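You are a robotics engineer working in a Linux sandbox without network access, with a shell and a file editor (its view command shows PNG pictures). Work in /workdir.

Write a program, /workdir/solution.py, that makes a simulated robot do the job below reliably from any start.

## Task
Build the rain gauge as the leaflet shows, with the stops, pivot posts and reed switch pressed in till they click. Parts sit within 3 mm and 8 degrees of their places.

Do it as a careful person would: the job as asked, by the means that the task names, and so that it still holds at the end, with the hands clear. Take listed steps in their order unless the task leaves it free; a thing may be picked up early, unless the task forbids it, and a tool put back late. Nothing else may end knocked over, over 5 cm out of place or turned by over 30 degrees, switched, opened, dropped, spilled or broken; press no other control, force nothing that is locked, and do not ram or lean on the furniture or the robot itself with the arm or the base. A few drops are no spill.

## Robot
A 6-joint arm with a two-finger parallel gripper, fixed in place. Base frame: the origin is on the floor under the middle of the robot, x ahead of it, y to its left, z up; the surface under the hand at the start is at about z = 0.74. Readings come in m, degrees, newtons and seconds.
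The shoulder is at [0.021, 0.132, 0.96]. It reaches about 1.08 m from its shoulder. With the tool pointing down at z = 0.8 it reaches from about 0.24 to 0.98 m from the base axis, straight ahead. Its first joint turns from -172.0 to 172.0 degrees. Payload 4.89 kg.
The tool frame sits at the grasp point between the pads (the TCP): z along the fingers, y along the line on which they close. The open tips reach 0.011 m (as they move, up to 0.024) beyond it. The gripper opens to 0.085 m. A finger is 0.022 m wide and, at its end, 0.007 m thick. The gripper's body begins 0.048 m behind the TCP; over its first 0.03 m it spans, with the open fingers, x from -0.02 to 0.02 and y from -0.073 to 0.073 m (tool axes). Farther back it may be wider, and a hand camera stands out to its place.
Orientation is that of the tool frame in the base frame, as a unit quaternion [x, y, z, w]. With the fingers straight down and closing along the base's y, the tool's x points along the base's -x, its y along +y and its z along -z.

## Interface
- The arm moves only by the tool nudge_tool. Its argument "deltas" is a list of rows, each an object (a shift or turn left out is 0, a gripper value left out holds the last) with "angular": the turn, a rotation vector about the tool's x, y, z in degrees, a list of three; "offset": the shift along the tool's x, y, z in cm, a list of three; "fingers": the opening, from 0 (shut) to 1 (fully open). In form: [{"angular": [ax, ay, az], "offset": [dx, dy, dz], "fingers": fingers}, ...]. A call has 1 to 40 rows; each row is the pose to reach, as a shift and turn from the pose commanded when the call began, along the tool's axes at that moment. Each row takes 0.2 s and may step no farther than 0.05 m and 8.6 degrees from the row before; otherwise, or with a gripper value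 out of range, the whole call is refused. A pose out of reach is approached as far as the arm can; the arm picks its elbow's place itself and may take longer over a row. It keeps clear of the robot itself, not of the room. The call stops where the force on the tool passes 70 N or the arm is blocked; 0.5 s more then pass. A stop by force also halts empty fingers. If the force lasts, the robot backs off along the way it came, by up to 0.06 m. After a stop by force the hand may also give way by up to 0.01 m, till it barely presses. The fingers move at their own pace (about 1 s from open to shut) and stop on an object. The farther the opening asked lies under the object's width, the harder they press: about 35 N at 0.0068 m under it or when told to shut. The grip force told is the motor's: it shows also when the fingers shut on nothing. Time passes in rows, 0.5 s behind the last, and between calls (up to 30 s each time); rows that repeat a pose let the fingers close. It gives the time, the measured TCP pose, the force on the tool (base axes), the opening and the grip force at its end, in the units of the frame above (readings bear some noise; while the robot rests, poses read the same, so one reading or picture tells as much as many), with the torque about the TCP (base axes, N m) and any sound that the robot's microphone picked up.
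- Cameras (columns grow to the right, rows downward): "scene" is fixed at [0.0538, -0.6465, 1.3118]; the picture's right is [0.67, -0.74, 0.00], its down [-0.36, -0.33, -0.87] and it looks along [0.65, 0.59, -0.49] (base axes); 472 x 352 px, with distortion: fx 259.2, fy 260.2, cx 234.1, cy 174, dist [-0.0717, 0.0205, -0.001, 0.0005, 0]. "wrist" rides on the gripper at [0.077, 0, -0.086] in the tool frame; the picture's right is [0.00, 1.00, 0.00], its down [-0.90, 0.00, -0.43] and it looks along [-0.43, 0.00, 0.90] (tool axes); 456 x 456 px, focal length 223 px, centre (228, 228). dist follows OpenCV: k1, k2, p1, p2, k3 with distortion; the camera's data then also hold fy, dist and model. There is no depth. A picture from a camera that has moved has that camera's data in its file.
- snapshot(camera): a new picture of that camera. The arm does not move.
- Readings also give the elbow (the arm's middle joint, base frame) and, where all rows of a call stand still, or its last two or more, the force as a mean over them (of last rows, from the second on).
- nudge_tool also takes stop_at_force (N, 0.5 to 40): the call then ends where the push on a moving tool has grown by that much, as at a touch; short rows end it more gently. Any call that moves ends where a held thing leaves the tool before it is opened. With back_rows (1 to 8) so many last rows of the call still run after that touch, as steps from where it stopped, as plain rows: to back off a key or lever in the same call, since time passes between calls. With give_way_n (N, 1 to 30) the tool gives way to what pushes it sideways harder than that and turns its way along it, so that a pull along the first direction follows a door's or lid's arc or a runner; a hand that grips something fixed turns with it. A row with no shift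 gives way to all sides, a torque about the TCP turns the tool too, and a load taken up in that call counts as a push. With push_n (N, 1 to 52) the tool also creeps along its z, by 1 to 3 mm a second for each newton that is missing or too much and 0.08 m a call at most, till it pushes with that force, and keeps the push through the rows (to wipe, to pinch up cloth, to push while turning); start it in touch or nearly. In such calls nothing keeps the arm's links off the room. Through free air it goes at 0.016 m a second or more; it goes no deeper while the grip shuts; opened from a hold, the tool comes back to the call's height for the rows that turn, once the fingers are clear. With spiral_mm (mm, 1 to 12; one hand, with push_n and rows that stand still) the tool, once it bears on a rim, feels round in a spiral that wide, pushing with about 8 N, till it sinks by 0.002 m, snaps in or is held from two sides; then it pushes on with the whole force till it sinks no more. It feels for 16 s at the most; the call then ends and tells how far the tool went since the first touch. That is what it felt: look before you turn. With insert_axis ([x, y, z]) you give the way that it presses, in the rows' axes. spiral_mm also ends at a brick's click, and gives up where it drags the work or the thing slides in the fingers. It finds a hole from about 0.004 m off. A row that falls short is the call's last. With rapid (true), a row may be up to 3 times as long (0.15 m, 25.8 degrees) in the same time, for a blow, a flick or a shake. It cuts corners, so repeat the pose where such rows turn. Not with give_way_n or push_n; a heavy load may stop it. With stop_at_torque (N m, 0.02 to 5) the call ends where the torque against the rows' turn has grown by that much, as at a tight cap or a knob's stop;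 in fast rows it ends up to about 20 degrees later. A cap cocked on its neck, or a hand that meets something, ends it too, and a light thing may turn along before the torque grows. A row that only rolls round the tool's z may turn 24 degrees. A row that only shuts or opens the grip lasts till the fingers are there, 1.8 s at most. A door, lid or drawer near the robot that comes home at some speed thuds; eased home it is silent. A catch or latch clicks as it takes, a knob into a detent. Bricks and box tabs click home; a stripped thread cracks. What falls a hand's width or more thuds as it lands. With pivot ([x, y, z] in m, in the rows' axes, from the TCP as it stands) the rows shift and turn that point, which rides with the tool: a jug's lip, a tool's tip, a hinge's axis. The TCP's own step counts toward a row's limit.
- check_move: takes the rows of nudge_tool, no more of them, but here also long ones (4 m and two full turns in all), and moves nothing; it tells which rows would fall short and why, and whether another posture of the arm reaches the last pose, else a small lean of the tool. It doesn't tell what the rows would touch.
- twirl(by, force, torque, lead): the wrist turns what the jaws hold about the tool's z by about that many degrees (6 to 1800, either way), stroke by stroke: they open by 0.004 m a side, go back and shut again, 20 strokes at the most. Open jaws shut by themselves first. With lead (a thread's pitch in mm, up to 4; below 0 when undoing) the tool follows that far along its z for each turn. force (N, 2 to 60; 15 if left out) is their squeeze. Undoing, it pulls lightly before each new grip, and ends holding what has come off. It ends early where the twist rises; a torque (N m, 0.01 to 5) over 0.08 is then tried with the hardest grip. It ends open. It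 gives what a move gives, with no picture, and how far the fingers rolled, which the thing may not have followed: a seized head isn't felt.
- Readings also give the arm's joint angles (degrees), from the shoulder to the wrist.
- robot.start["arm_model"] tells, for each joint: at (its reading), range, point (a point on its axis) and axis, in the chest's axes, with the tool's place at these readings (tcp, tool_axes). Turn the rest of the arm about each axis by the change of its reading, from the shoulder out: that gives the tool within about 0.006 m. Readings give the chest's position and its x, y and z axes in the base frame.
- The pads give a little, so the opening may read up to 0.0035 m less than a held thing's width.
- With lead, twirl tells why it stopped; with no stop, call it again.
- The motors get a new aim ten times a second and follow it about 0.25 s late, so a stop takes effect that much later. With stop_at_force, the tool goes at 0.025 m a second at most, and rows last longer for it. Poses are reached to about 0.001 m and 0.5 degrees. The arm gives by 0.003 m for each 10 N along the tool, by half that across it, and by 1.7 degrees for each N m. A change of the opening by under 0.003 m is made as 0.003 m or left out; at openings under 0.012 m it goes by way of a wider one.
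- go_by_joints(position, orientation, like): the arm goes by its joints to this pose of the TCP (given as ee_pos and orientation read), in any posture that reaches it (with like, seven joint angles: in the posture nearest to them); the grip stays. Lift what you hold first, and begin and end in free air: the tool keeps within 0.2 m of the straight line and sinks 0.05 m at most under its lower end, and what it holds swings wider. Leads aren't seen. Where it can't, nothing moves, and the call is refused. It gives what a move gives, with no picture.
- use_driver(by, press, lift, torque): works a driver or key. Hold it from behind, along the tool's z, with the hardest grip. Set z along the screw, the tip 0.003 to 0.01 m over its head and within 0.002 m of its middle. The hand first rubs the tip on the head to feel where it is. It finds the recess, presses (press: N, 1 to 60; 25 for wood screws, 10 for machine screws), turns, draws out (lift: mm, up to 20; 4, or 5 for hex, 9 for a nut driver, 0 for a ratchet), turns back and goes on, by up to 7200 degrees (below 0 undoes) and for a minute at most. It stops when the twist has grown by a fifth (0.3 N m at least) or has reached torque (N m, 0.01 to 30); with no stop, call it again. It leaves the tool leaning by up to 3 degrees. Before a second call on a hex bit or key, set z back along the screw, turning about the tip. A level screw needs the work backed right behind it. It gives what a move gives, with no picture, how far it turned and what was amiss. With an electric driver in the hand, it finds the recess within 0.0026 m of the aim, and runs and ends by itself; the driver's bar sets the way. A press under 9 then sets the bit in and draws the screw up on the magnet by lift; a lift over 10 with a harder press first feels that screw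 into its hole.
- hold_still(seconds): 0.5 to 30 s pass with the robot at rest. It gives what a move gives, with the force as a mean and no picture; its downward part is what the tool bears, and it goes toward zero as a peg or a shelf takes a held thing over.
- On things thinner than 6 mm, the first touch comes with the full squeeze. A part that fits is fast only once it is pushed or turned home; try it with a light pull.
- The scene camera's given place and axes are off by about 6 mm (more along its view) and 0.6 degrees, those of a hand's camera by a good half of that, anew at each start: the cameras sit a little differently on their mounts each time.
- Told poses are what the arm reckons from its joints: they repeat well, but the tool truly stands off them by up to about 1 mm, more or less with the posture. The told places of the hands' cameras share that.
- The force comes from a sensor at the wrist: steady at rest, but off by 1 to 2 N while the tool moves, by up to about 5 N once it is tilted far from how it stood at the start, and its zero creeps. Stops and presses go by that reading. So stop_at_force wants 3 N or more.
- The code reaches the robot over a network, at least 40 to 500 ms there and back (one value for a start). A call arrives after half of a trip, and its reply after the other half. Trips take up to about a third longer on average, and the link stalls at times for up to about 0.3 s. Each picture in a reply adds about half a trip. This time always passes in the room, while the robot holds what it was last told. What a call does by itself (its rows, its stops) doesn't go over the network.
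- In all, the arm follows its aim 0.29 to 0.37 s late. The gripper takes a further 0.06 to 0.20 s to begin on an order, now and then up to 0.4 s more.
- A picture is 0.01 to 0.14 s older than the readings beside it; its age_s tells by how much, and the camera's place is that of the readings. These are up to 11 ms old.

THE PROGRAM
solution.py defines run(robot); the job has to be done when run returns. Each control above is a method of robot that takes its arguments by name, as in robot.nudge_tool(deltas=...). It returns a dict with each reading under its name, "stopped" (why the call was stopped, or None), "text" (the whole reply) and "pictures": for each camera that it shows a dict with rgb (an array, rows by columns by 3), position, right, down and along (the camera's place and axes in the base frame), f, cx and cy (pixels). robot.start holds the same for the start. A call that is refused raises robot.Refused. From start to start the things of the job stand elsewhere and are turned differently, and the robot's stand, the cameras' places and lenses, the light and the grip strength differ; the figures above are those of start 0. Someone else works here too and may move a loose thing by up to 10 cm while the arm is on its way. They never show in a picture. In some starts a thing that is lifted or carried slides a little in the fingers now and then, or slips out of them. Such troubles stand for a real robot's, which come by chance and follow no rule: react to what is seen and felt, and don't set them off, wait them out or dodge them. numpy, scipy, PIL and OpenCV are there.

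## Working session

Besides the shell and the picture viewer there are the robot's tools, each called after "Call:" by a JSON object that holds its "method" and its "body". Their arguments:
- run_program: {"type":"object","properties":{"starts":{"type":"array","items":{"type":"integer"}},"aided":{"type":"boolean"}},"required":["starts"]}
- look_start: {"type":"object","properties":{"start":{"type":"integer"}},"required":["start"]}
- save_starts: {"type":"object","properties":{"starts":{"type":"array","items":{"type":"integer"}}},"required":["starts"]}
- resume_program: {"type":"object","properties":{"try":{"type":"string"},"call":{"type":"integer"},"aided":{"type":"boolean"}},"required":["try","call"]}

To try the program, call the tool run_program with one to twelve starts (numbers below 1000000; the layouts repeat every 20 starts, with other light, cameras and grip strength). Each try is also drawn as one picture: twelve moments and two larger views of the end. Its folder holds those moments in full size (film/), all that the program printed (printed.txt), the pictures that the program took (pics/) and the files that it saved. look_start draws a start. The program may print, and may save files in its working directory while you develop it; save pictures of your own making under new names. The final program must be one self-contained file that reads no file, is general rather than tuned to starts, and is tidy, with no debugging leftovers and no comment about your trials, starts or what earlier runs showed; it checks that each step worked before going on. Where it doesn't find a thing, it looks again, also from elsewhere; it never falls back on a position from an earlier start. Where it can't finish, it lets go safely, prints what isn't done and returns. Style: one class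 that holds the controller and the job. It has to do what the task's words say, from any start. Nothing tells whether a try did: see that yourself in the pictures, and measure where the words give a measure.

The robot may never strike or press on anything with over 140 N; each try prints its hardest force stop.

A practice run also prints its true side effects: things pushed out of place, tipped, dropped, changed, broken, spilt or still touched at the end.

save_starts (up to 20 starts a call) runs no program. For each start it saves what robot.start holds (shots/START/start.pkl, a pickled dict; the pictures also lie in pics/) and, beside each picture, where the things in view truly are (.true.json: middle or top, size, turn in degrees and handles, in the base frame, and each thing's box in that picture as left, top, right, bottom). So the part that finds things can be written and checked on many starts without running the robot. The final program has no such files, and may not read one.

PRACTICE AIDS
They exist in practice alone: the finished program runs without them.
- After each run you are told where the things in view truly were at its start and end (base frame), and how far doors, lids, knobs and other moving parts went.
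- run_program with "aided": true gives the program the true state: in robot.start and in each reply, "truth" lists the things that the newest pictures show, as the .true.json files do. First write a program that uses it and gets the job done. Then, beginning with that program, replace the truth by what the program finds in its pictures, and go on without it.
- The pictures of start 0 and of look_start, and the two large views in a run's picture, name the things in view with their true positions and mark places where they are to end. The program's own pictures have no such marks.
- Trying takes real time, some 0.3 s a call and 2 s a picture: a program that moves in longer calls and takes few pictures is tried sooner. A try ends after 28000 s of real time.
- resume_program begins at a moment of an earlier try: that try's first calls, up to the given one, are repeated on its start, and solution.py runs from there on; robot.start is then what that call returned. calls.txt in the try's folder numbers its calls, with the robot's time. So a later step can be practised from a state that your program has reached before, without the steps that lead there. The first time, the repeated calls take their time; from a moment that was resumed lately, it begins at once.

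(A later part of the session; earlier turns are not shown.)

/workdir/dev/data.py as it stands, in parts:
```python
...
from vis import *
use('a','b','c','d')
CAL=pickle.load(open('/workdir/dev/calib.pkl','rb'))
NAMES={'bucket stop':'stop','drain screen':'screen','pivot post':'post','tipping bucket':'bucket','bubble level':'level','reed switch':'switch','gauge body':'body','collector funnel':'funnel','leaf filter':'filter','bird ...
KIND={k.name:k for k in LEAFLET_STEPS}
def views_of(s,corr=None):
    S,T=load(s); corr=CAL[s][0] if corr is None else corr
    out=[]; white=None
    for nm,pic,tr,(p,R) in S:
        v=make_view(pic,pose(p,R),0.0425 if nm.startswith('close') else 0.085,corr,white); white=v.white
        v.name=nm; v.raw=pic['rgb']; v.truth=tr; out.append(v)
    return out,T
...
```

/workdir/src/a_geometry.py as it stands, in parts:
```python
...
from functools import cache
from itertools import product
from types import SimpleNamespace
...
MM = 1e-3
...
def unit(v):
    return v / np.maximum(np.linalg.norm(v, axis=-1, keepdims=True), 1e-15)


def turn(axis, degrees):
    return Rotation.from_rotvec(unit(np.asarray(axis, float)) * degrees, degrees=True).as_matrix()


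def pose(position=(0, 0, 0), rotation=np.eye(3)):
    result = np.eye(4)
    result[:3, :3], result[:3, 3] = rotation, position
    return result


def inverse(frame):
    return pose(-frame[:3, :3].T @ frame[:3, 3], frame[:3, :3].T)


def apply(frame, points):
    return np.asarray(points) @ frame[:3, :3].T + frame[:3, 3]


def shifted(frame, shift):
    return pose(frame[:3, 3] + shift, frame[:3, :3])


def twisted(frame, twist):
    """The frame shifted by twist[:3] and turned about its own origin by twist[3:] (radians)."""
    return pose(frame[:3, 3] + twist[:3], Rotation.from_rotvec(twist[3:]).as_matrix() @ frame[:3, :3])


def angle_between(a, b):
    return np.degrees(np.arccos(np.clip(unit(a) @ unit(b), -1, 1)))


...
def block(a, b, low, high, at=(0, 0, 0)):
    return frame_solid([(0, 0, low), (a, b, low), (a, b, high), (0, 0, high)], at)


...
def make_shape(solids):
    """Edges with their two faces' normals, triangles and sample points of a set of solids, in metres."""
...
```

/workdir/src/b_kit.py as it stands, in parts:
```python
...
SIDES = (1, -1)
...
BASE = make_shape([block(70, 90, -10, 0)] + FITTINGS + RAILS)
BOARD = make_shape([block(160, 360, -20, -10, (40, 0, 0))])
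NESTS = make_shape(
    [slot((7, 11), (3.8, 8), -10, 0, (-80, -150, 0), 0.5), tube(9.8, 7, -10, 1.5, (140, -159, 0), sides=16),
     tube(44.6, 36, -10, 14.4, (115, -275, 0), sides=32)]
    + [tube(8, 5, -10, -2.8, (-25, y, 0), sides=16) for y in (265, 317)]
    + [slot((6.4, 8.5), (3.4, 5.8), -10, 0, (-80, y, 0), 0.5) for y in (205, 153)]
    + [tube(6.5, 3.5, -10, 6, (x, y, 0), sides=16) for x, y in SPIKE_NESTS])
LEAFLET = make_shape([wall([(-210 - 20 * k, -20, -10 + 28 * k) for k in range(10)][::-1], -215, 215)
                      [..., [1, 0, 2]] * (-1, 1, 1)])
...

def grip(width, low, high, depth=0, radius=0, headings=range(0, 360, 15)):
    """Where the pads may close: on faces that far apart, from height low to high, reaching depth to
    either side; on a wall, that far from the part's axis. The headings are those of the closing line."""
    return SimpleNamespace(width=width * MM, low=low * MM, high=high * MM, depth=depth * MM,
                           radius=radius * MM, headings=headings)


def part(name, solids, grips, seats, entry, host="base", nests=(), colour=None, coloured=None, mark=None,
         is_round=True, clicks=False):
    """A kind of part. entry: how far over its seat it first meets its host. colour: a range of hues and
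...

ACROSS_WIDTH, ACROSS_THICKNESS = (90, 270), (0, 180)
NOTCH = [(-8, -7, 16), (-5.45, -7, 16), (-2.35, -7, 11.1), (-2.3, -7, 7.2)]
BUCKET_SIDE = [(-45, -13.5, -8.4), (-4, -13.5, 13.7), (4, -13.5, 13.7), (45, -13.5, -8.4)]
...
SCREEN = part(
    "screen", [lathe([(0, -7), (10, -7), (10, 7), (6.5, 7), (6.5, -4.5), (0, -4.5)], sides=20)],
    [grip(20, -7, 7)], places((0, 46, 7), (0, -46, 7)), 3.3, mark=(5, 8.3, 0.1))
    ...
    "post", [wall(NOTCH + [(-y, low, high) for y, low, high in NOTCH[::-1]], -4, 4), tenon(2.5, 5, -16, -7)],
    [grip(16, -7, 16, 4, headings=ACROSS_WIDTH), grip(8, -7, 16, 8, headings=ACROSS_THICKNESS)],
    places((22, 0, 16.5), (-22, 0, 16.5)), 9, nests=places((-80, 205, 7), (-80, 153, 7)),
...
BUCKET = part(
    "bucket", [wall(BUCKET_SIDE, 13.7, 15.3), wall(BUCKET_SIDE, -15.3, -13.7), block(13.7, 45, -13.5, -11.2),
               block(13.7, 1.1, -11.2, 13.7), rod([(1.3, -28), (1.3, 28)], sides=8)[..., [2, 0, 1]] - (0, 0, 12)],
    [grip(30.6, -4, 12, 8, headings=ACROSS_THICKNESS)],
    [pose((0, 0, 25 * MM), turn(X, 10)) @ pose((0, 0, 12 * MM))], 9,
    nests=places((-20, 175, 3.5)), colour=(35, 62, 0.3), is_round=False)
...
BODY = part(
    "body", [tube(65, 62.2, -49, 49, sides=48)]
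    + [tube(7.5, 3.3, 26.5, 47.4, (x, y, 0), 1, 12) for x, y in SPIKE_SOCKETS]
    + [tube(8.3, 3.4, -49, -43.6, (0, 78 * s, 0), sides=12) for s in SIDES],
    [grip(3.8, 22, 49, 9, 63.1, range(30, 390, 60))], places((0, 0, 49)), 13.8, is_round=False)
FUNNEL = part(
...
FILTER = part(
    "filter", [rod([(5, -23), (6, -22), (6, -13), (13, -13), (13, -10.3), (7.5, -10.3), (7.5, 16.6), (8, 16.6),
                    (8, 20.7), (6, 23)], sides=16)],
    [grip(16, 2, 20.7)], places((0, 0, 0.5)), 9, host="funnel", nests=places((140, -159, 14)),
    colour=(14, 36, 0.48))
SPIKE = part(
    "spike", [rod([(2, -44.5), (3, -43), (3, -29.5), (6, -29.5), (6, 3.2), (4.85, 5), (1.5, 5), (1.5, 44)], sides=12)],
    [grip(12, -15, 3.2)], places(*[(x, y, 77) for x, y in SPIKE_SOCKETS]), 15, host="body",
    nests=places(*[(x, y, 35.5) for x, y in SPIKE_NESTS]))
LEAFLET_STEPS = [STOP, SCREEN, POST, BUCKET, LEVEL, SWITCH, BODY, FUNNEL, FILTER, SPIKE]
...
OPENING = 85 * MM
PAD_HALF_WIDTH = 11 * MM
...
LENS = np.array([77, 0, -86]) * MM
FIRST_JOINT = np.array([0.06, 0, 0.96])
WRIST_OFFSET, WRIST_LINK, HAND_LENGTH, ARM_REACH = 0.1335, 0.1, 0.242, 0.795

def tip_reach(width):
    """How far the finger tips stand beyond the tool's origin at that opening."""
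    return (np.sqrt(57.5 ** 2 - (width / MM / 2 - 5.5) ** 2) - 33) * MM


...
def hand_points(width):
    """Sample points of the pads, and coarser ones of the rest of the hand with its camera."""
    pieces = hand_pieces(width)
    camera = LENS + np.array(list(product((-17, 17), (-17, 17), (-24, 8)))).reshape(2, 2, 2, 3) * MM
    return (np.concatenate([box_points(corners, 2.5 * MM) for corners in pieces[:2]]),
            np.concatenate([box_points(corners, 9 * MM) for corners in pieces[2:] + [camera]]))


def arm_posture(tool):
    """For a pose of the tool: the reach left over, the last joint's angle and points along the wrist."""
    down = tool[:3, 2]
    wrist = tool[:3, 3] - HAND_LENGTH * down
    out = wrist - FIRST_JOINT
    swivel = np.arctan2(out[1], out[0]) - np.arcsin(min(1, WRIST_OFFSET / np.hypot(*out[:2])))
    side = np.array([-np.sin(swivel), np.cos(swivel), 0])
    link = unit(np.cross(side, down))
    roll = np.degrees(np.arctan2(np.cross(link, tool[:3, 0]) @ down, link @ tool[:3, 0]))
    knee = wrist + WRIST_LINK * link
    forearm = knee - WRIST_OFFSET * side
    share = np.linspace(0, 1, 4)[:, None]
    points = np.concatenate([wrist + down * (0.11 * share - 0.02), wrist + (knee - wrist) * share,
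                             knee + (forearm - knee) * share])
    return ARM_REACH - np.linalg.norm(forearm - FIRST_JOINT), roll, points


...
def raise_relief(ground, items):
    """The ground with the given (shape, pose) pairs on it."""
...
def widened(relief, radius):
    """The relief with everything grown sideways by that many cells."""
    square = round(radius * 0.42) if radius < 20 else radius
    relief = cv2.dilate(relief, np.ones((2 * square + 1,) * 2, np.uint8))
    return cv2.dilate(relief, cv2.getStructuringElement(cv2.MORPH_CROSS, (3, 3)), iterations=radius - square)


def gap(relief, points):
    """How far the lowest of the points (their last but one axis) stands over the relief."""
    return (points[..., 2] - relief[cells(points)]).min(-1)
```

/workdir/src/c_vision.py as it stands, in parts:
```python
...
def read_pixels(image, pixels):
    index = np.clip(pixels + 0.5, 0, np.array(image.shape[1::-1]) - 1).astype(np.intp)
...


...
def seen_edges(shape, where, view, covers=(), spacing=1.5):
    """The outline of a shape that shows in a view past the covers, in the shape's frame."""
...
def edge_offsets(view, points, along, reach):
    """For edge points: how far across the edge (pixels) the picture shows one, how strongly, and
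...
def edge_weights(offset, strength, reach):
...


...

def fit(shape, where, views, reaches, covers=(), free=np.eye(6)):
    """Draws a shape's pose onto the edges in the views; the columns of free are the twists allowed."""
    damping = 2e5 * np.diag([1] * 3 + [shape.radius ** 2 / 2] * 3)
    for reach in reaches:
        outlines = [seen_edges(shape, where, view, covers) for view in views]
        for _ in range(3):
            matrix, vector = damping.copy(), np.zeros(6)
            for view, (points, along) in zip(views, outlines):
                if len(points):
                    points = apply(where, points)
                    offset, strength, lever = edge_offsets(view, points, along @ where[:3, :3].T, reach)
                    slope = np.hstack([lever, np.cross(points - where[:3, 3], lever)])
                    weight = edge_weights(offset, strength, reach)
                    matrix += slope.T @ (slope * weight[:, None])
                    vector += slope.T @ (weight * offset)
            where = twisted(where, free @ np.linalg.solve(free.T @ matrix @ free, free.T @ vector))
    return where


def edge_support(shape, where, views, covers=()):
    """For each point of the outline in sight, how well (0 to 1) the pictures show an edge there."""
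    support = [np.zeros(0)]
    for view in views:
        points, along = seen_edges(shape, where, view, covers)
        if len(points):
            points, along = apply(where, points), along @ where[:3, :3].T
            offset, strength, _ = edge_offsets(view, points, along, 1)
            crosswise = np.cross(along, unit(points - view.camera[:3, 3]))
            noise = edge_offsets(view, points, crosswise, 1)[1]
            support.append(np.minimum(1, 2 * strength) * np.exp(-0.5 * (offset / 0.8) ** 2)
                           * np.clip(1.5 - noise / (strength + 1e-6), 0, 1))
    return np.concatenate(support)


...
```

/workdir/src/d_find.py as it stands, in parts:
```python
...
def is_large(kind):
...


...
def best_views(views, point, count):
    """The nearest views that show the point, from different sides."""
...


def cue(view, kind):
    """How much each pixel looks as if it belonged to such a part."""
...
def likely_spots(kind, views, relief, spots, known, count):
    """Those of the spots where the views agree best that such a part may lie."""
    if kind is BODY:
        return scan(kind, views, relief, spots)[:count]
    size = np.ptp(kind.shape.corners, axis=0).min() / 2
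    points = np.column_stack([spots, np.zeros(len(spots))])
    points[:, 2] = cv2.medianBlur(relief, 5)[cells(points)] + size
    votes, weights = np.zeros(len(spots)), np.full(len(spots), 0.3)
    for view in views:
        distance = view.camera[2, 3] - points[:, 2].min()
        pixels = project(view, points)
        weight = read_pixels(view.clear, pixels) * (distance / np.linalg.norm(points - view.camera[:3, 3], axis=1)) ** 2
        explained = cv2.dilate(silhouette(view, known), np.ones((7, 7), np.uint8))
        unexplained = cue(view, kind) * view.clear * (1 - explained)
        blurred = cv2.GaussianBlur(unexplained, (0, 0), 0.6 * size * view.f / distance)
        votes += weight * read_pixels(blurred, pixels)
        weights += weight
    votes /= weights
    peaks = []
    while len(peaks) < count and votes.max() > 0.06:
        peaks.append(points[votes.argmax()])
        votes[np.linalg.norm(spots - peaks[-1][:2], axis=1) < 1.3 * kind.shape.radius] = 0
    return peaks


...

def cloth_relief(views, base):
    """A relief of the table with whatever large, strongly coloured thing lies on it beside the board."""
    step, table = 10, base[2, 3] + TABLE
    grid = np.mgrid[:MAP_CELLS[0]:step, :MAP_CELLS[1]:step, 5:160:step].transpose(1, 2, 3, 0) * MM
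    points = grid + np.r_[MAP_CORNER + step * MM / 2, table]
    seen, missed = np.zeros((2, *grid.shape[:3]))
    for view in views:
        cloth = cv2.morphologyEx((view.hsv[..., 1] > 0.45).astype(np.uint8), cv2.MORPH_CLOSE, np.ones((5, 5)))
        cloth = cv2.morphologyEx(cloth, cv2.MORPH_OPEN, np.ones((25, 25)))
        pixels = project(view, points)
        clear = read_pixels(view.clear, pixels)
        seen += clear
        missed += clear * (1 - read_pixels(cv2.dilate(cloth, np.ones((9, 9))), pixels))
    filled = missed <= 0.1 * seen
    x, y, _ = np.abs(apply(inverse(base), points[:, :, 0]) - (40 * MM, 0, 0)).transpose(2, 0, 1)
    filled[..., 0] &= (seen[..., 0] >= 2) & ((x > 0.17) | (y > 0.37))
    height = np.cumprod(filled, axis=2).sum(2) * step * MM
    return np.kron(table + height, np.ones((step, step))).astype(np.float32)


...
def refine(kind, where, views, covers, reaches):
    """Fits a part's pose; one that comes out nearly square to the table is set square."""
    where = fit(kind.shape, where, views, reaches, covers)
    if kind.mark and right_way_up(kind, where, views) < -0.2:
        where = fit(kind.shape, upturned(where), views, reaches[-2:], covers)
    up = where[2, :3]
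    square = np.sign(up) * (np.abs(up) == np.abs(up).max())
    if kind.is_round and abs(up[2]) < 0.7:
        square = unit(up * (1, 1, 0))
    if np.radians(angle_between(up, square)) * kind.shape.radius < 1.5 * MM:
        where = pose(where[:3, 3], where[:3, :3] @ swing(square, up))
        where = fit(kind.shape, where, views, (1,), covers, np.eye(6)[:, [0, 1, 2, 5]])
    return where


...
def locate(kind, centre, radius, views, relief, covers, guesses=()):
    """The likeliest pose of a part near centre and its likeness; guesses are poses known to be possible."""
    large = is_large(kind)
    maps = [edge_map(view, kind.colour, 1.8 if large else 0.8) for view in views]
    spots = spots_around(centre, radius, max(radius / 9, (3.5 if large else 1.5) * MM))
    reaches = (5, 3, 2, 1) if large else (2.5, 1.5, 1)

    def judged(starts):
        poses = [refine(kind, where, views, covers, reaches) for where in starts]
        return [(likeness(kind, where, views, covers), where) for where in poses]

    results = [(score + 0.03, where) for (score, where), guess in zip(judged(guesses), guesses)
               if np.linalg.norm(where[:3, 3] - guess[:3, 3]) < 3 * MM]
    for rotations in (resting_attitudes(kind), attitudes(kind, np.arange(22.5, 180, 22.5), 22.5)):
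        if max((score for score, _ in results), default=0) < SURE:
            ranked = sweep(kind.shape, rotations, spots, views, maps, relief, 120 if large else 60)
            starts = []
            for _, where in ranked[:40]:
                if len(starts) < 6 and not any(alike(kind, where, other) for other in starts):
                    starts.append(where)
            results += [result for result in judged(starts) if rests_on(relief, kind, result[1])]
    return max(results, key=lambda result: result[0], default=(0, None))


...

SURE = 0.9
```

```bash
cd /workdir && python3 - <<'E'
s=open('src/c_vision.py').read()
a=s.index('def fit('); b=s.index('def edge_support(')
s=s[:a]+'''def fit(shape, where, views, reaches, covers=(), leeway=None):
    """Draws a shape's pose onto the edges in the views. The rows of leeway are the twists that are
    allowed, each of about its likely size."""
    if leeway is None:
        leeway = 6 * MM * np.diag([1] * 3 + [1.5 / shape.radius] * 3)
    leeway = np.array(leeway)
    damping = 2e5 * np.diag([1] * 3 + [shape.radius ** 2 / 2] * 3)
    used = np.zeros(len(leeway))
    for reach in reaches:
        outlines = [seen_edges(shape, where, view, covers) for view in views]
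        for _ in range(3):
            matrix, vector = damping.copy(), np.zeros(6)
            for view, (points, along) in zip(views, outlines):
                if len(points):
                    points = apply(where, points)
                    offset, strength, lever = edge_offsets(view, points, along @ where[:3, :3].T, reach)
                    slope = np.hstack([lever, np.cross(points - where[:3, 3], lever)])
                    weight = edge_weights(offset, strength, reach)
                    matrix += slope.T @ (slope * weight[:, None])
                    vector += slope.T @ (weight * offset)
            step = np.linalg.solve(leeway @ matrix @ leeway.T + 2 * np.eye(len(used)), leeway @ vector - 2 * used)
            where, used = twisted(where, step @ leeway), used + step
    return where


def level_leeway(shift, degrees):
    """Twists for fit: shifts in any direction, and a turn about the vertical."""
    return np.diag([shift] * 3 + [0, 0, np.radians(degrees)])[[0, 1, 2, 5]]


'''+s[b:]
open('src/c_vision.py','w').write(s)

s=open('src/b_kit.py').read()
s=s.replace("NESTS = make_shape(","LABEL = make_shape([block(4.5, 57, -10, -9.9, (-107.5, 0, 0))])\nNESTS = make_shape(")
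s=s.replace('''    return ARM_REACH - np.linalg.norm(forearm - FIRST_JOINT), roll, points
''','''    return np.linalg.norm(forearm - FIRST_JOINT), roll, points


def tool_pose(position, down, roll):
    """The pose of the tool that points that way with the last joint at that angle."""
    down = unit(down)
    across = unit(np.cross(Y, down))
    tool = pose(position, np.column_stack([across, np.cross(down, across), down]))
    return tool @ pose(rotation=turn(Z, roll - arm_posture(tool)[1]))
''').replace("the reach left over, the last joint's angle","how far the arm is stretched, the last joint's angle")
s=s.replace("WRIST_OFFSET, WRIST_LINK, HAND_LENGTH, ARM_REACH = 0.1335, 0.1, 0.242, 0.795","WRIST_OFFSET, WRIST_LINK, HAND_LENGTH = 0.1335, 0.1, 0.242")
open('src/b_kit.py','w').write(s)

s=open('src/d_find.py').read()
s=s.replace("where = fit(kind.shape, where, views, (1,), covers, np.eye(6)[:, [0, 1, 2, 5]])","where = fit(kind.shape, where, views, (1,), covers, level_leeway(3 * MM, 10))")
s=s.replace('''        cloth = cv2.morphologyEx((view.hsv[..., 1] > 0.45).astype(np.uint8), cv2.MORPH_CLOSE, np.ones((5, 5)))
        cloth = cv2.morphologyEx(cloth, cv2.MORPH_OPEN, np.ones((25, 25)))
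''','').replace("missed += clear * (1 - read_pixels(cv2.dilate(cloth, np.ones((9, 9))), pixels))","missed += clear * (1 - read_pixels(cloth_pixels(view), pixels))")
s=s.replace('''def cloth_relief(views, base):''','''def cloth_pixels(view):
    """The pixels of any large, strongly coloured thing."""
    coloured = cv2.morphologyEx((view.hsv[..., 1] > 0.45).astype(np.uint8), cv2.MORPH_CLOSE, np.ones((5, 5)))
    cloth = cv2.morphologyEx(coloured, cv2.MORPH_OPEN, np.ones((33, 33)))
    for _ in range(30):
        cloth = cv2.dilate(cloth, np.ones((3, 3))) & coloured
    return cv2.dilate(cloth, np.ones((7, 7)))


def cloth_relief(views, base):''')
s=s.replace('''    height = np.cumprod(filled, axis=2).sum(2) * step * MM
''','''    height = ndimage.grey_closing(np.cumprod(filled, axis=2).sum(2), 3) * step * MM
''')
s=s.replace('''        unexplained = cue(view, kind) * view.clear * (1 - explained)
''','''        if kind in (FILTER, SCREEN):
            explained |= cloth_pixels(view)
        unexplained = cue(view, kind) * view.clear * (1 - explained)
''').replace("if kind in (FILTER, SCREEN):","if kind is FILTER or kind is SCREEN:")
s=s.replace("default=0) < SURE:","default=0) < 1.25 * least_likeness(kind):").replace("\n\nSURE = 0.9\n",'''

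def least_likeness(kind):
    """The likeness from which on a part counts as seen."""
    return 0.55 if kind.colour and not is_large(kind) else 0.45 if kind is SCREEN else 0.33
''')
open('src/d_find.py','w').write(s)
E
cat > src/e_plan.py <<'E'


# ---------------------------------------------------------------- planning

DOWN = np.diag([-1.0, 1, -1])
STRETCH_RANGE = 0.27, 0.795
ROLL_LIMIT = 166
HEADROOM = 0.57
WRIST_RADIUS = 55 * MM


def make_room(relief):
    """The relief, grown by the margins that the pads, the hand and the wrist keep."""
    return SimpleNamespace(relief=relief, pads=widened(relief, 1), roomy=widened(relief, 3), hand=widened(relief, 6),
                           wrist=widened(relief, round(WRIST_RADIUS / MM)), ceiling=relief.min() + HEADROOM)


def clearance(room, tool, width, pad_relief=None):
    """How far the hand stands over everything; below zero also where the arm can't take that pose."""
    stretch, roll, wrist = arm_posture(tool)
    if not STRETCH_RANGE[0] < stretch < STRETCH_RANGE[1] or abs(roll) > ROLL_LIMIT or wrist[:, 2].max() > room.ceiling:
        return -1
    pads, rest = hand_points(round(width / MM) * MM)
    return min(gap(room.pads if pad_relief is None else pad_relief, apply(tool, pads)),
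               gap(room.hand, apply(tool, rest)) - 3 * MM, gap(room.wrist, wrist) - WRIST_RADIUS)


def lean_of(rotations):
    """How far, in degrees, tools with these rotations lean from pointing straight down."""
    return np.degrees(np.arccos(np.clip(-rotations[..., 2, 2], -1, 1)))


def way_out(tool):
    """The direction nearest to straight up in which open fingers slide off a part."""
    return unit(Z - tool[2, 1] * tool[:3, 1])


def pad_places(hold_on, slant):
    """For a hand that slants about its closing line: the tool's possible positions in the part's frame,
    and for each a cost that grows as the pads cover less of the faces."""
    axes = turn(Y, slant) @ DOWN
    middle = Z * (hold_on.low + hold_on.high) / 2
    face = np.array([(x, 0, z) for x in np.unique(np.linspace(-hold_on.depth, hold_on.depth, 7))
                     for z in np.linspace(hold_on.low, hold_on.high, 17)]) - middle
    face = (face @ axes)[:, ::2]
    aside, beyond = np.mgrid[-14:14.5:1, -8:16:1].reshape(2, -1, 1) * MM
    touched = (np.abs(face[:, 0] + aside) < PAD_HALF_WIDTH - 0.4 * MM) & (face[:, 1] < beyond - 0.4 * MM)
    share = touched / np.maximum(touched.sum(1, keepdims=True), 1)
    length = np.sqrt(12 * np.abs(share @ face ** 2 - (share @ face) ** 2).sum(1))
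    cost = 1 - length / length.max() + 0.5 * (1 - touched.mean(1)) + (15 * np.abs(aside) + 10 * beyond)[:, 0]
    positions = middle - aside * axes[:, 0] - (tip_reach(hold_on.width) - beyond) * axes[:, 2]
    return positions[length > 4.5 * MM], cost[length > 4.5 * MM]


def fouls_fingers(kind, hold, width, opening):
    """Whether something of the part other than the gripped faces is in the hand's way."""
    x, y, z = apply(inverse(hold), kind.shape.points).T
    x, y, tip = np.abs(x), np.abs(y), tip_reach(width)
    pads = (x < PAD_HALF_WIDTH + MM) & (z < tip + 1.5 * MM) & (y > width / 2 + 1.6 * MM) & (y < opening / 2 + 14 * MM)
    return (pads | (x < 24 * MM) & (y < 50 * MM) & (z < -45 * MM)).any()


def grasps(kind, where, targets, room):
    """Ways to take the part that leave the finger tips free and suit one of the targets, the best first:
    (grip, opening, tool's pose in the part's frame, the targets' costs)."""
    groups, costs = [], []
    for hold_on, slant in product(kind.grips, range(-175, 181, 5)):
        positions, pad_cost = pad_places(hold_on, slant)
        for bearing, side in product(hold_on.headings, SIDES[:2 if hold_on.radius else 1]):
            about = turn(Z, bearing - 90)
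            rotation = about @ turn(Y, slant) @ DOWN
            taken, put = where[:3, :3] @ rotation, targets[:, :3, :3] @ rotation
            put_cost = np.where(lean_of(put) < 61, (lean_of(put) / 45) ** 2 + 2 * np.abs(put[:, 2, 1]), np.inf)
            if lean_of(taken) > 61 or put_cost.min() == np.inf:
                continue
            origins = (positions + side * hold_on.radius * Y) @ about.T
            base_cost = pad_cost + put_cost.min() + (lean_of(taken) / 75) ** 2 + abs(taken[2, 1])
            for spare, extra in ((16 if hold_on.radius else 9, 0), (8 if hold_on.radius else 5, 0.4)):
                opening = hold_on.width + spare * MM
                tips = np.array(list(product(np.linspace(-11, 11, 7) * MM,
                                             [s * (opening / 2 + d) for s in SIDES for d in (0, 7.5 * MM)],
                                             [tip_reach(hold_on.width)])))
                points = apply(where, origins)[:, None] + tips @ taken.T
                free = gap(room.pads, points) > 0.8 * MM
                cramped = np.clip(1 - gap(room.roomy, points[free]) / (2 * MM), 0, 1)
                groups.append((hold_on, opening, rotation, origins[free], put_cost))
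                costs.append(base_cost[free] + extra + 0.3 * cramped)
    if groups:
        index = [(k, n) for k, cost in enumerate(costs) for n in range(len(cost))]
        for rank in np.argsort(np.concatenate(costs)):
            hold_on, opening, rotation, origins, put_cost = groups[index[rank][0]]
            yield hold_on, opening, pose(origins[index[rank][1]], rotation), put_cost


def plan_transfer(kind, where, targets, room, slack):
    """A way to take the part and set it down at one of the target poses (or at most slack over it), or None."""
    blocked = set()
    for hold_on, opening, hold, put_cost in islice(grasps(kind, where, np.array(targets), room), 20000):
        width, pick = hold_on.width, where @ hold
        rough = tuple(np.rint(np.r_[hold[:3, :3].ravel() * 50, hold[:3, 3] / (2 * MM), opening / MM]))
        if rough in blocked:
            continue
        if (clearance(room, pick, opening) > 0.5 * MM and clearance(room, pick, width) > 0.5 * MM
                and clearance(room, shifted(pick, HOVER * way_out(pick)), opening) > 0
                and not fouls_fingers(kind, hold, width, opening)):
            options = []
            for k in np.flatnonzero(put_cost < put_cost.min() + 0.3):
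                put = shifted(targets[k] @ hold, slack * Z)
                if (clearance(room, put, width) > 0.5 * MM and clearance(room, put, width + RELEASE) > 0.5 * MM
                        and clearance(room, shifted(put, (kind.entry + HOVER) * Z), width) > 0):
                    roomy = clearance(room, put, width + RELEASE, room.roomy) > MM
                    rolled = abs(arm_posture(put)[1] - arm_posture(pick)[1]) + abs(arm_posture(put)[1])
                    options.append((put_cost[k] - 0.5 * roomy + rolled / 1000, k))
            if options:
                return SimpleNamespace(hold=hold, width=width, opening=opening, target=min(options)[1])
        blocked.add(rough)
    return None


HOVER = 30 * MM
RELEASE = 7 * MM


def spins(kind, where):
    """All poses in which the part looks the same as at the given one."""
    return [where @ pose(rotation=turn(Z, angle)) for angle in range(0, 360, 15 if kind.is_round else 180)]


def crossing(start, goal, height):
    """Poses from over the start to over the goal at that height or more, the last joint within its range."""
    ends = [np.r_[end[:2, 3], max(end[2, 3], height), end[:3, 2], arm_posture(end)[1]] for end in (start, goal)]
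    change = np.abs(ends[1] - ends[0])
    count = int(max(np.linalg.norm(change[:3]) / 0.02, change[6] / 6, angle_between(start[:3, 2], goal[:3, 2]) / 5)) + 1
    return [tool_pose(state[:3], state[3:6], state[6]) for state in np.linspace(*ends, count + 1)]


def plan_route(room, start, goal, width, load):
    """The lowest free crossing from start to goal with the load's points in the hand, or None."""
    lowest = min(start[2, 3], goal[2, 3])
    for height in np.arange(lowest, room.ceiling, 0.012):
        path = crossing(start, goal, height)
        if all(clearance(room, tool, width, room.hand) > 12 * MM
               and gap(room.hand, apply(tool, load)) > 15 * MM for tool in path[1:-1]):
            return path
    return None


def sight_is_free(room, eye, point):
    ray = point + (eye - point) * np.linspace(0.08, 1, 120)[:, None]
    return gap(room.relief, ray) > 0


def plan_view(room, now, point, distance, avoid=(), prefer=None):
    """A free pose of the tool, near the present one, from which the camera sees the point from about
    that far: not from the directions to avoid, and if it can from the preferred one. Else None."""
    options = []
    roll_now = arm_posture(now)[1]
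    leans = [-Z] + [turn(Z, bearing) @ turn(Y, lean) @ -Z for lean in (18, 36) for bearing in range(0, 360, 45)]
    for down, roll in product(leans, roll_now + np.arange(-330, 331, 30)):
        if abs(roll) < ROLL_LIMIT - 10:
            axes = tool_pose(point - 0.1 * down, down, roll)[:3, :3]
            for aside, further in product((0, 0.3, -0.3), (1, 1.3, 1.7)):
                back = -axes @ unit(np.array([-0.3, aside, 1]))
                cost = (angle_between(down, -Z) / 40 + abs(roll - roll_now) / 120 + abs(roll) / 400 + abs(aside)
                        + 3 * (further - 1) + sum(max(0, 32 - angle_between(back, other)) / 6 for other in avoid)
                        + (0 if prefer is None else angle_between(back, prefer) / 12))
                options.append((cost, point + back * distance * further, axes))
    for _, eye, axes in sorted(options, key=lambda option: option[0]):
        tool = pose(eye - axes @ LENS, axes)
        if clearance(room, tool, OPENING, room.hand) > 10 * MM and sight_is_free(room, eye, point):
            return tool
    return None
E
sed -i 's/^from itertools import product/from itertools import islice, product/' src/a_geometry.py
sed -i "s/use('a','b','c','d')/use('a','b','c','d','e')/" dev/data.py
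cat > dev/t5.py <<'E'
from data import *
def truth_pose(t):
    k=KIND[NAMES[t['name']]]
    if k in (BODY,BUCKET) and False: pass
    if t['tilt']<15: return pose(t['centre'],turn(Z,t['yaw']+90))
    return None
for s in map(int,sys.argv[1:]):
    V,T=views_of(s); B=CAL[s][1]
    vs=[v for v in V if v.name=='survey' or v.name=='over2']
    ground=raise_relief(cloth_relief(vs+V[:1],B),[(BASE,B),(BOARD,B),(LEAFLET,B),(NESTS,B)])
    things=[]
    for t in T:
        if t['name'] in NAMES:
            k=KIND[NAMES[t['name']]]; P=np.array(t['centre'])
            if k is SPIKE or k is BODY or k is BUCKET: W=pose(P)
            else: sc,W=locate(k,P,0.004,best_views(V,P,4),ground,())
            if W is not None and sum(x[0] is k for x in things)<len(k.seats): things.append([k,W])
    hosts={'base':B}; line=[]
    for k in LEAFLET_STEPS:
        for n,th in enumerate([x for x in things if x[0] is k]):
            t0=time.time()
            room=make_room(raise_relief(ground,[(x[0].shape,x[1]) for x in things if x is not th]))
            tg=spins(k,hosts[k.host]@k.seats[n])
            p=plan_transfer(k,th[1],tg,room,0.002 if k.clicks else 0)
            if p is None: line.append(f'{k.name} NONE [{time.time()-t0:.0f}]'); th[1]=tg[0]
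            else:
                a=th[1]@p.hold; b=tg[p.target]@p.hold
                line.append(f'{k.name[:4]} {lean_of(a[:3,:3]):.0f}/{lean_of(b[:3,:3]):.0f} o{(p.opening-p.width)*1e3:.0f} [{time.time()-t0:.0f}]'); th[1]=tg[p.target]
            hosts[k.name]=th[1]
    print(s,' | '.join(line),flush=True)
E
cd dev && export OMP_NUM_THREADS=1 OPENBLAS_NUM_THREADS=1; (timeout 500 python3 t5.py 0 2 & timeout 500 python3 t5.py 1 7; wait)
```

```text
0 stop NONE [0] | stop NONE [1] | scre 0/0 o9 [1] | scre 0/0 o9 [1] | post NONE [0] | post 60/30 o9 [0] | buck 10/0 o9 [0] | leve 5/5 o9 [13] | swit 50/40 o9 [0] | body 0/0 o16 [1] | funn 0/0 o16 [3] | filt 0/0 o9 [19] | spik 0/0 o9 [4] | spik 0/0 o9 [4] | spik 0/0 o9 [5] | spik 0/0 o9 [4] | spik 0/0 o9 [4] | spik 0/0 o9 [6]
1 stop 55/35 o9 [0] | stop NONE [0] | scre 25/25 o9 [2] | scre 0/0 o9 [11] | post 50/40 o9 [0] | post 60/30 o9 [0] | buck 10/0 o9 [0] | leve 5/5 o9 [13] | swit 30/60 o9 [0] | body 0/0 o16 [1] | funnel NONE [4] | filt 0/0 o9 [18] | spik 0/0 o9 [3] | spik 0/0 o9 [3] | spik 0/0 o9 [5] | spik 0/0 o9 [4] | spik 0/0 o9 [4] | spik 0/0 o9 [3]
7 stop NONE [0] | stop 60/30 o9 [0] | scre 0/0 o9 [5] | scre 0/0 o9 [2] | post NONE [0] | post NONE [0] | buck 10/0 o9 [0] | level NONE [0] | swit 55/35 o9 [0] | body 0/0 o16 [1] | funn 0/0 o16 [3] | filt 0/0 o9 [5] | spik 0/0 o9 [4] | spik 0/0 o9 [4] | spik 0/0 o9 [4] | spik 0/0 o9 [5] | spik 0/0 o9 [4] | spik 0/0 o9 [4]
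2 stop NONE [0] | stop 55/35 o5 [0] | scre 16/35 o9 [2] | scre 0/0 o9 [6] | post NONE [0] | post 30/60 o9 [0] | buck 10/0 o9 [0] | leve 5/5 o9 [13] | swit 60/30 o9 [0] | body 0/0 o16 [1] | funn 0/0 o16 [3] | filt 0/0 o9 [20] | spik 0/0 o9 [3] | spik 0/0 o9 [4] | spik 0/0 o9 [5] | spik 0/0 o9 [4] | spik 0/0 o9 [5] | spik 0/0 o9 [6]
```

```bash
cd /workdir && python3 - <<'E'
s=open('src/e_plan.py').read()
a=s.index('def grasps('); b=s.index('def crossing(')
s=s[:a]+'''def spins(kind, where):
    """All poses in which the part looks the same as at the given one."""
    return [where @ pose(rotation=turn(Z, angle)) for angle in range(0, 360, 15 if kind.is_round else 180)]


def lean_costs(poses, rotation, limit):
    """For a hand turned thus on a part at each of the poses: a cost for its lean and for a slanting closing line."""
    axes = poses[:, :3, :3] @ rotation
    return np.where(lean_of(axes) < 61, (lean_of(axes) / limit) ** 2 + 1.5 * np.abs(axes[:, 2, 1]), np.inf)


def stance_costs(room, poses, costs, rotation, origins, width, opening, now):
    """Costs, by pose of the part and by place of the tool on it; infinite where the tips or the arm have no room."""
    tips = np.array(list(product(np.linspace(-1, 1, 6) * PAD_HALF_WIDTH,
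                                 [s * y for s in SIDES for y in (width / 2, opening / 2 + 7.5 * MM)], [tip_reach(width)])))
    result = np.full((len(poses), len(origins)), np.inf)
    for k in np.flatnonzero(np.isfinite(costs)):
        tool = poses[k] @ pose(origins.mean(0), rotation)
        if arm_clearance(room, tool) > -10 * MM:
            points = apply(poses[k], origins)[:, None] + tips @ tool[:3, :3].T
            roll = arm_posture(tool)[1]
            cramped = np.clip(1 - gap(room.roomy, points) / (2 * MM), 0, 1)
            cost = costs[k] + 0.3 * cramped + (abs(roll) + abs(roll - now)) / 2000
            result[k] = np.where(gap(room.pads, points) > 0.8 * MM, cost, np.inf)
    return result


def first_free(room, poses, costs, hold, width, opening, rise):
    """The cheapest of the part's poses at which the whole hand has room, open, shut and risen: (cost, index)."""
    for k in np.argsort(costs)[:np.isfinite(costs).sum()]:
        tool = poses[k] @ hold
        if (clearance(room, tool, opening) > 0.5 * MM and clearance(room, tool, width) > 0.5 * MM
                and clearance(room, shifted(tool, rise * way_out(tool)), opening) > 0):
            return costs[k], k
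    return np.inf, None


def plan_transfer(kind, where, targets, room, now):
    """The best way to take the part and set it down at one of the target poses, or None."""
    sources, targets, roll_now = np.array(spins(kind, where)), np.array(targets), arm_posture(now)[1]
    holds = []
    for faces, slant in product(kind.grips, range(-175, 181, 5)):
        for bearing, side in product(faces.bearings, SIDES[:2 if faces.radius else 1]):
            rotation = turn(Z, bearing - 90) @ turn(Y, slant) @ DOWN
            take, put = lean_costs(sources, rotation, 75), lean_costs(targets, rotation, 45)
            for spare, extra in zip((16, 8) if faces.radius else (9, 5), (0, 0.4)):
                holds.append((take.min() + put.min() + extra, extra, faces, slant, bearing, side,
                              faces.width + spare * MM, take, put))
    best = SimpleNamespace(cost=np.inf)
    for bound, extra, faces, slant, bearing, side, opening, take, put in sorted(holds, key=lambda hold: hold[0]):
        if bound + 0.15 >= best.cost:
            break
        about, width = turn(Z, bearing - 90), faces.width
        rotation = about @ turn(Y, slant) @ DOWN
        origins, own = pad_places(faces, slant)
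        origins = (origins + side * faces.radius * Y) @ about.T
        take = stance_costs(room, sources, take, rotation, origins, width, opening, roll_now)
        put = stance_costs(room, targets, put, rotation, origins, width, width + RELEASE, 0)
        bounds = own + extra + take.min(0) + put.min(0)
        for n in np.argsort(bounds)[:40]:
            hold = pose(origins[n], rotation)
            if bounds[n] < best.cost and not fouls_fingers(kind, hold, width, opening):
                take_cost, source = first_free(room, sources, take[:, n], hold, width, opening, HOVER)
                if source is not None:
                    put_cost, target = first_free(room, targets, put[:, n], hold, width, width + RELEASE, kind.entry + HOVER)
                    cost = own[n] + extra + take_cost + put_cost
                    if cost < best.cost:
                        best = SimpleNamespace(cost=cost, hold=hold, width=width, opening=opening,
                                               source=sources[source], target=target)
    return best if best.cost < np.inf else None


'''+s[b:]
a=s.index('def clearance('); b=s.index('def lean_of(')
s=s[:a]+'''def arm_clearance(room, tool):
    """How far the wrist stands over everything; far below zero where the arm can't take that pose."""
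    stretch, roll, wrist = arm_posture(tool)
    if not STRETCH_RANGE[0] < stretch < STRETCH_RANGE[1] or abs(roll) > ROLL_LIMIT or wrist[:, 2].max() > room.ceiling:
        return -1
    return gap(room.wrist, wrist) - WRIST_RADIUS


def clearance(room, tool, width, pad_relief=None):
    """How far the hand and the wrist stand over everything."""
    pads, rest = hand_points(round(width / MM) * MM)
    return min(gap(room.pads if pad_relief is None else pad_relief, apply(tool, pads)),
               gap(room.hand, apply(tool, rest)) - 3 * MM, arm_clearance(room, tool))


'''+s[b:]
s=s.replace("WRIST_RADIUS = 55 * MM\n","WRIST_RADIUS = 55 * MM\nHOVER = 30 * MM\nRELEASE = 7 * MM\n").replace("hold_on","faces")
open('src/e_plan.py','w').write(s)
s=open('src/b_kit.py').read()
s=s.replace("headings=range(0, 360, 15)","bearings=(90,)").replace("headings=headings","bearings=bearings").replace("The headings are","The bearings are")
s=s.replace(", headings=ACROSS_WIDTH","").replace("headings=ACROSS_THICKNESS","bearings=(0,)").replace("ACROSS_WIDTH, ACROSS_THICKNESS = (90, 270), (0, 180)\n","").replace("range(30, 390, 60)","(30, 90, 150)")
open('src/b_kit.py','w').write(s)
s=open('src/a_geometry.py').read().replace("islice, ","");open('src/a_geometry.py','w').write(s)
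s=open('dev/t5.py').read()
s=s.replace("plan_transfer(k,th[1],tg,room,0.002 if k.clicks else 0)","plan_transfer(k,th[1],[shifted(t,Z*0.002*k.clicks) for t in tg],room,pose([.5,0,1],DOWN))").replace("a=th[1]@p.hold","a=p.source@p.hold").replace("o{(p.opening-p.width)*1e3:.0f}","o{(p.opening-p.width)*1e3:.0f} c{p.cost:.1f}").replace("for n,th in enumerate([x for x in things if x[0] is k]):","for n,th in enumerate([x for x in things if x[0] is k][:2]):")
open('dev/t5.py','w').write(s)
E
cd dev && export OMP_NUM_THREADS=1 OPENBLAS_NUM_THREADS=1; (timeout 500 python3 t5.py 0 2 3 14 & timeout 500 python3 t5.py 1 7 8 9; wait)
```

```text
0 stop NONE [1] | stop NONE [1] | scre 0/0 o9 c0.8 [1] | scre 0/0 o9 c0.8 [1] | post NONE [0] | post 60/30 o9 c2.7 [0] | buck 10/0 o9 c0.4 [0] | leve 0/0 o9 c0.7 [1] | swit 50/40 o9 c2.4 [0] | body 0/0 o16 c0.2 [0] | funn 0/0 o16 c0.1 [0] | filt 0/0 o9 c0.3 [0] | spik 0/0 o9 c0.2 [0] | spik 0/0 o9 c0.3 [0]
1 stop 55/35 o9 c2.6 [1] | stop NONE [0] | scre 25/25 o9 c1.7 [1] | scre 0/0 o9 c0.7 [1] | post 50/40 o9 c2.0 [0] | post 60/30 o9 c2.3 [0] | buck 10/0 o9 c0.4 [0] | leve 0/0 o9 c0.7 [1] | switch NONE [0] | body 0/0 o16 c0.2 [0] | funn 23/50 o16 c2.0 [3] | filt 0/0 o9 c0.3 [0] | spik 0/0 o9 c0.2 [0] | spik 0/0 o9 c0.3 [0]
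2 stop NONE [1] | stop 60/30 o5 c2.6 [1] | scre 20/30 o9 c1.8 [1] | scre 0/0 o9 c0.7 [1] | post NONE [0] | post 30/60 o9 c3.4 [0] | buck 10/0 o9 c0.4 [0] | leve 0/0 o9 c0.7 [1] | swit 60/30 o9 c2.2 [0] | body 0/0 o16 c0.2 [0] | funn 0/0 o16 c0.1 [0] | filt 0/0 o9 c0.3 [0] | spik 0/0 o9 c0.2 [0] | spik 0/0 o9 c0.3 [0]
7 stop 55/35 o5 c2.8 [1] | stop 60/30 o9 c2.5 [1] | scre 0/0 o9 c0.7 [1] | scre 0/0 o9 c0.7 [1] | post NONE [0] | post NONE [0] | buck 10/0 o9 c0.4 [0] | level NONE [0] | swit 55/35 o9 c2.2 [0] | body 0/0 o16 c0.2 [0] | funn 0/0 o16 c0.1 [0] | filt 0/0 o9 c0.3 [0] | spik 0/0 o9 c0.2 [0] | spik 0/0 o9 c0.3 [0]
8 stop NONE [0] | stop 60/30 o9 c2.0 [0] | screen NONE [1] | scre 0/0 o9 c0.8 [1] | post NONE [0] | post NONE [0] | buck 10/0 o9 c0.4 [0] | leve 0/0 o9 c0.7 [1] | switch NONE [0] | body 0/0 o16 c0.2 [0] | funn 0/0 o16 c0.1 [0] | filt 0/0 o9 c0.3 [0] | spik 0/0 o9 c0.2 [0] | spik 0/0 o9 c0.3 [0]
3 stop NONE [0] | stop 0/0 o9 c0.3 [0] | scre 0/0 o9 c0.8 [1] | scre 0/0 o9 c0.7 [1] | post NONE [0] | post 55/35 o9 c2.9 [0] | buck 10/0 o9 c0.4 [0] | leve 0/0 o9 c0.7 [1] | swit 40/50 o9 c2.5 [0] | body 0/0 o16 c0.2 [0] | funn 9/20 o16 c0.6 [1] | filt 0/0 o9 c0.3 [0] | spik 5/5 o9 c0.2 [0] | spik 0/0 o9 c0.3 [0]
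9 stop 60/30 o9 c2.5 [1] | stop NONE [1] | scre 15/10 o9 c1.1 [1] | scre 0/0 o9 c0.7 [1] | post 55/35 o9 c2.4 [0] | post 45/45 o9 c2.8 [0] | buck 10/0 o9 c0.4 [0] | leve 0/0 o9 c0.7 [1] | swit 60/30 o9 c2.2 [0] | body 0/0 o16 c0.2 [0] | funn 0/0 o16 c0.1 [0] | filt 0/0 o9 c0.3 [0] | spik 0/0 o9 c0.2 [0] | spik 0/0 o9 c0.3 [0]
14 stop NONE [0] | stop 55/35 o9 c2.2 [0] | scre 0/0 o9 c0.7 [1] | scre 0/0 o9 c0.7 [1] | post NONE [0] | post 60/30 o9 c2.3 [0] | buck 10/0 o9 c0.4 [0] | leve 0/0 o9 c0.7 [1] | swit 58/30 o9 c2.1 [0] | body 0/0 o16 c0.2 [0] | funn 17/25 o16 c0.7 [1] | filt 0/0 o9 c0.3 [0] | spik 0/0 o9 c0.2 [0] | spik 0/0 o9 c0.3 [0]
```

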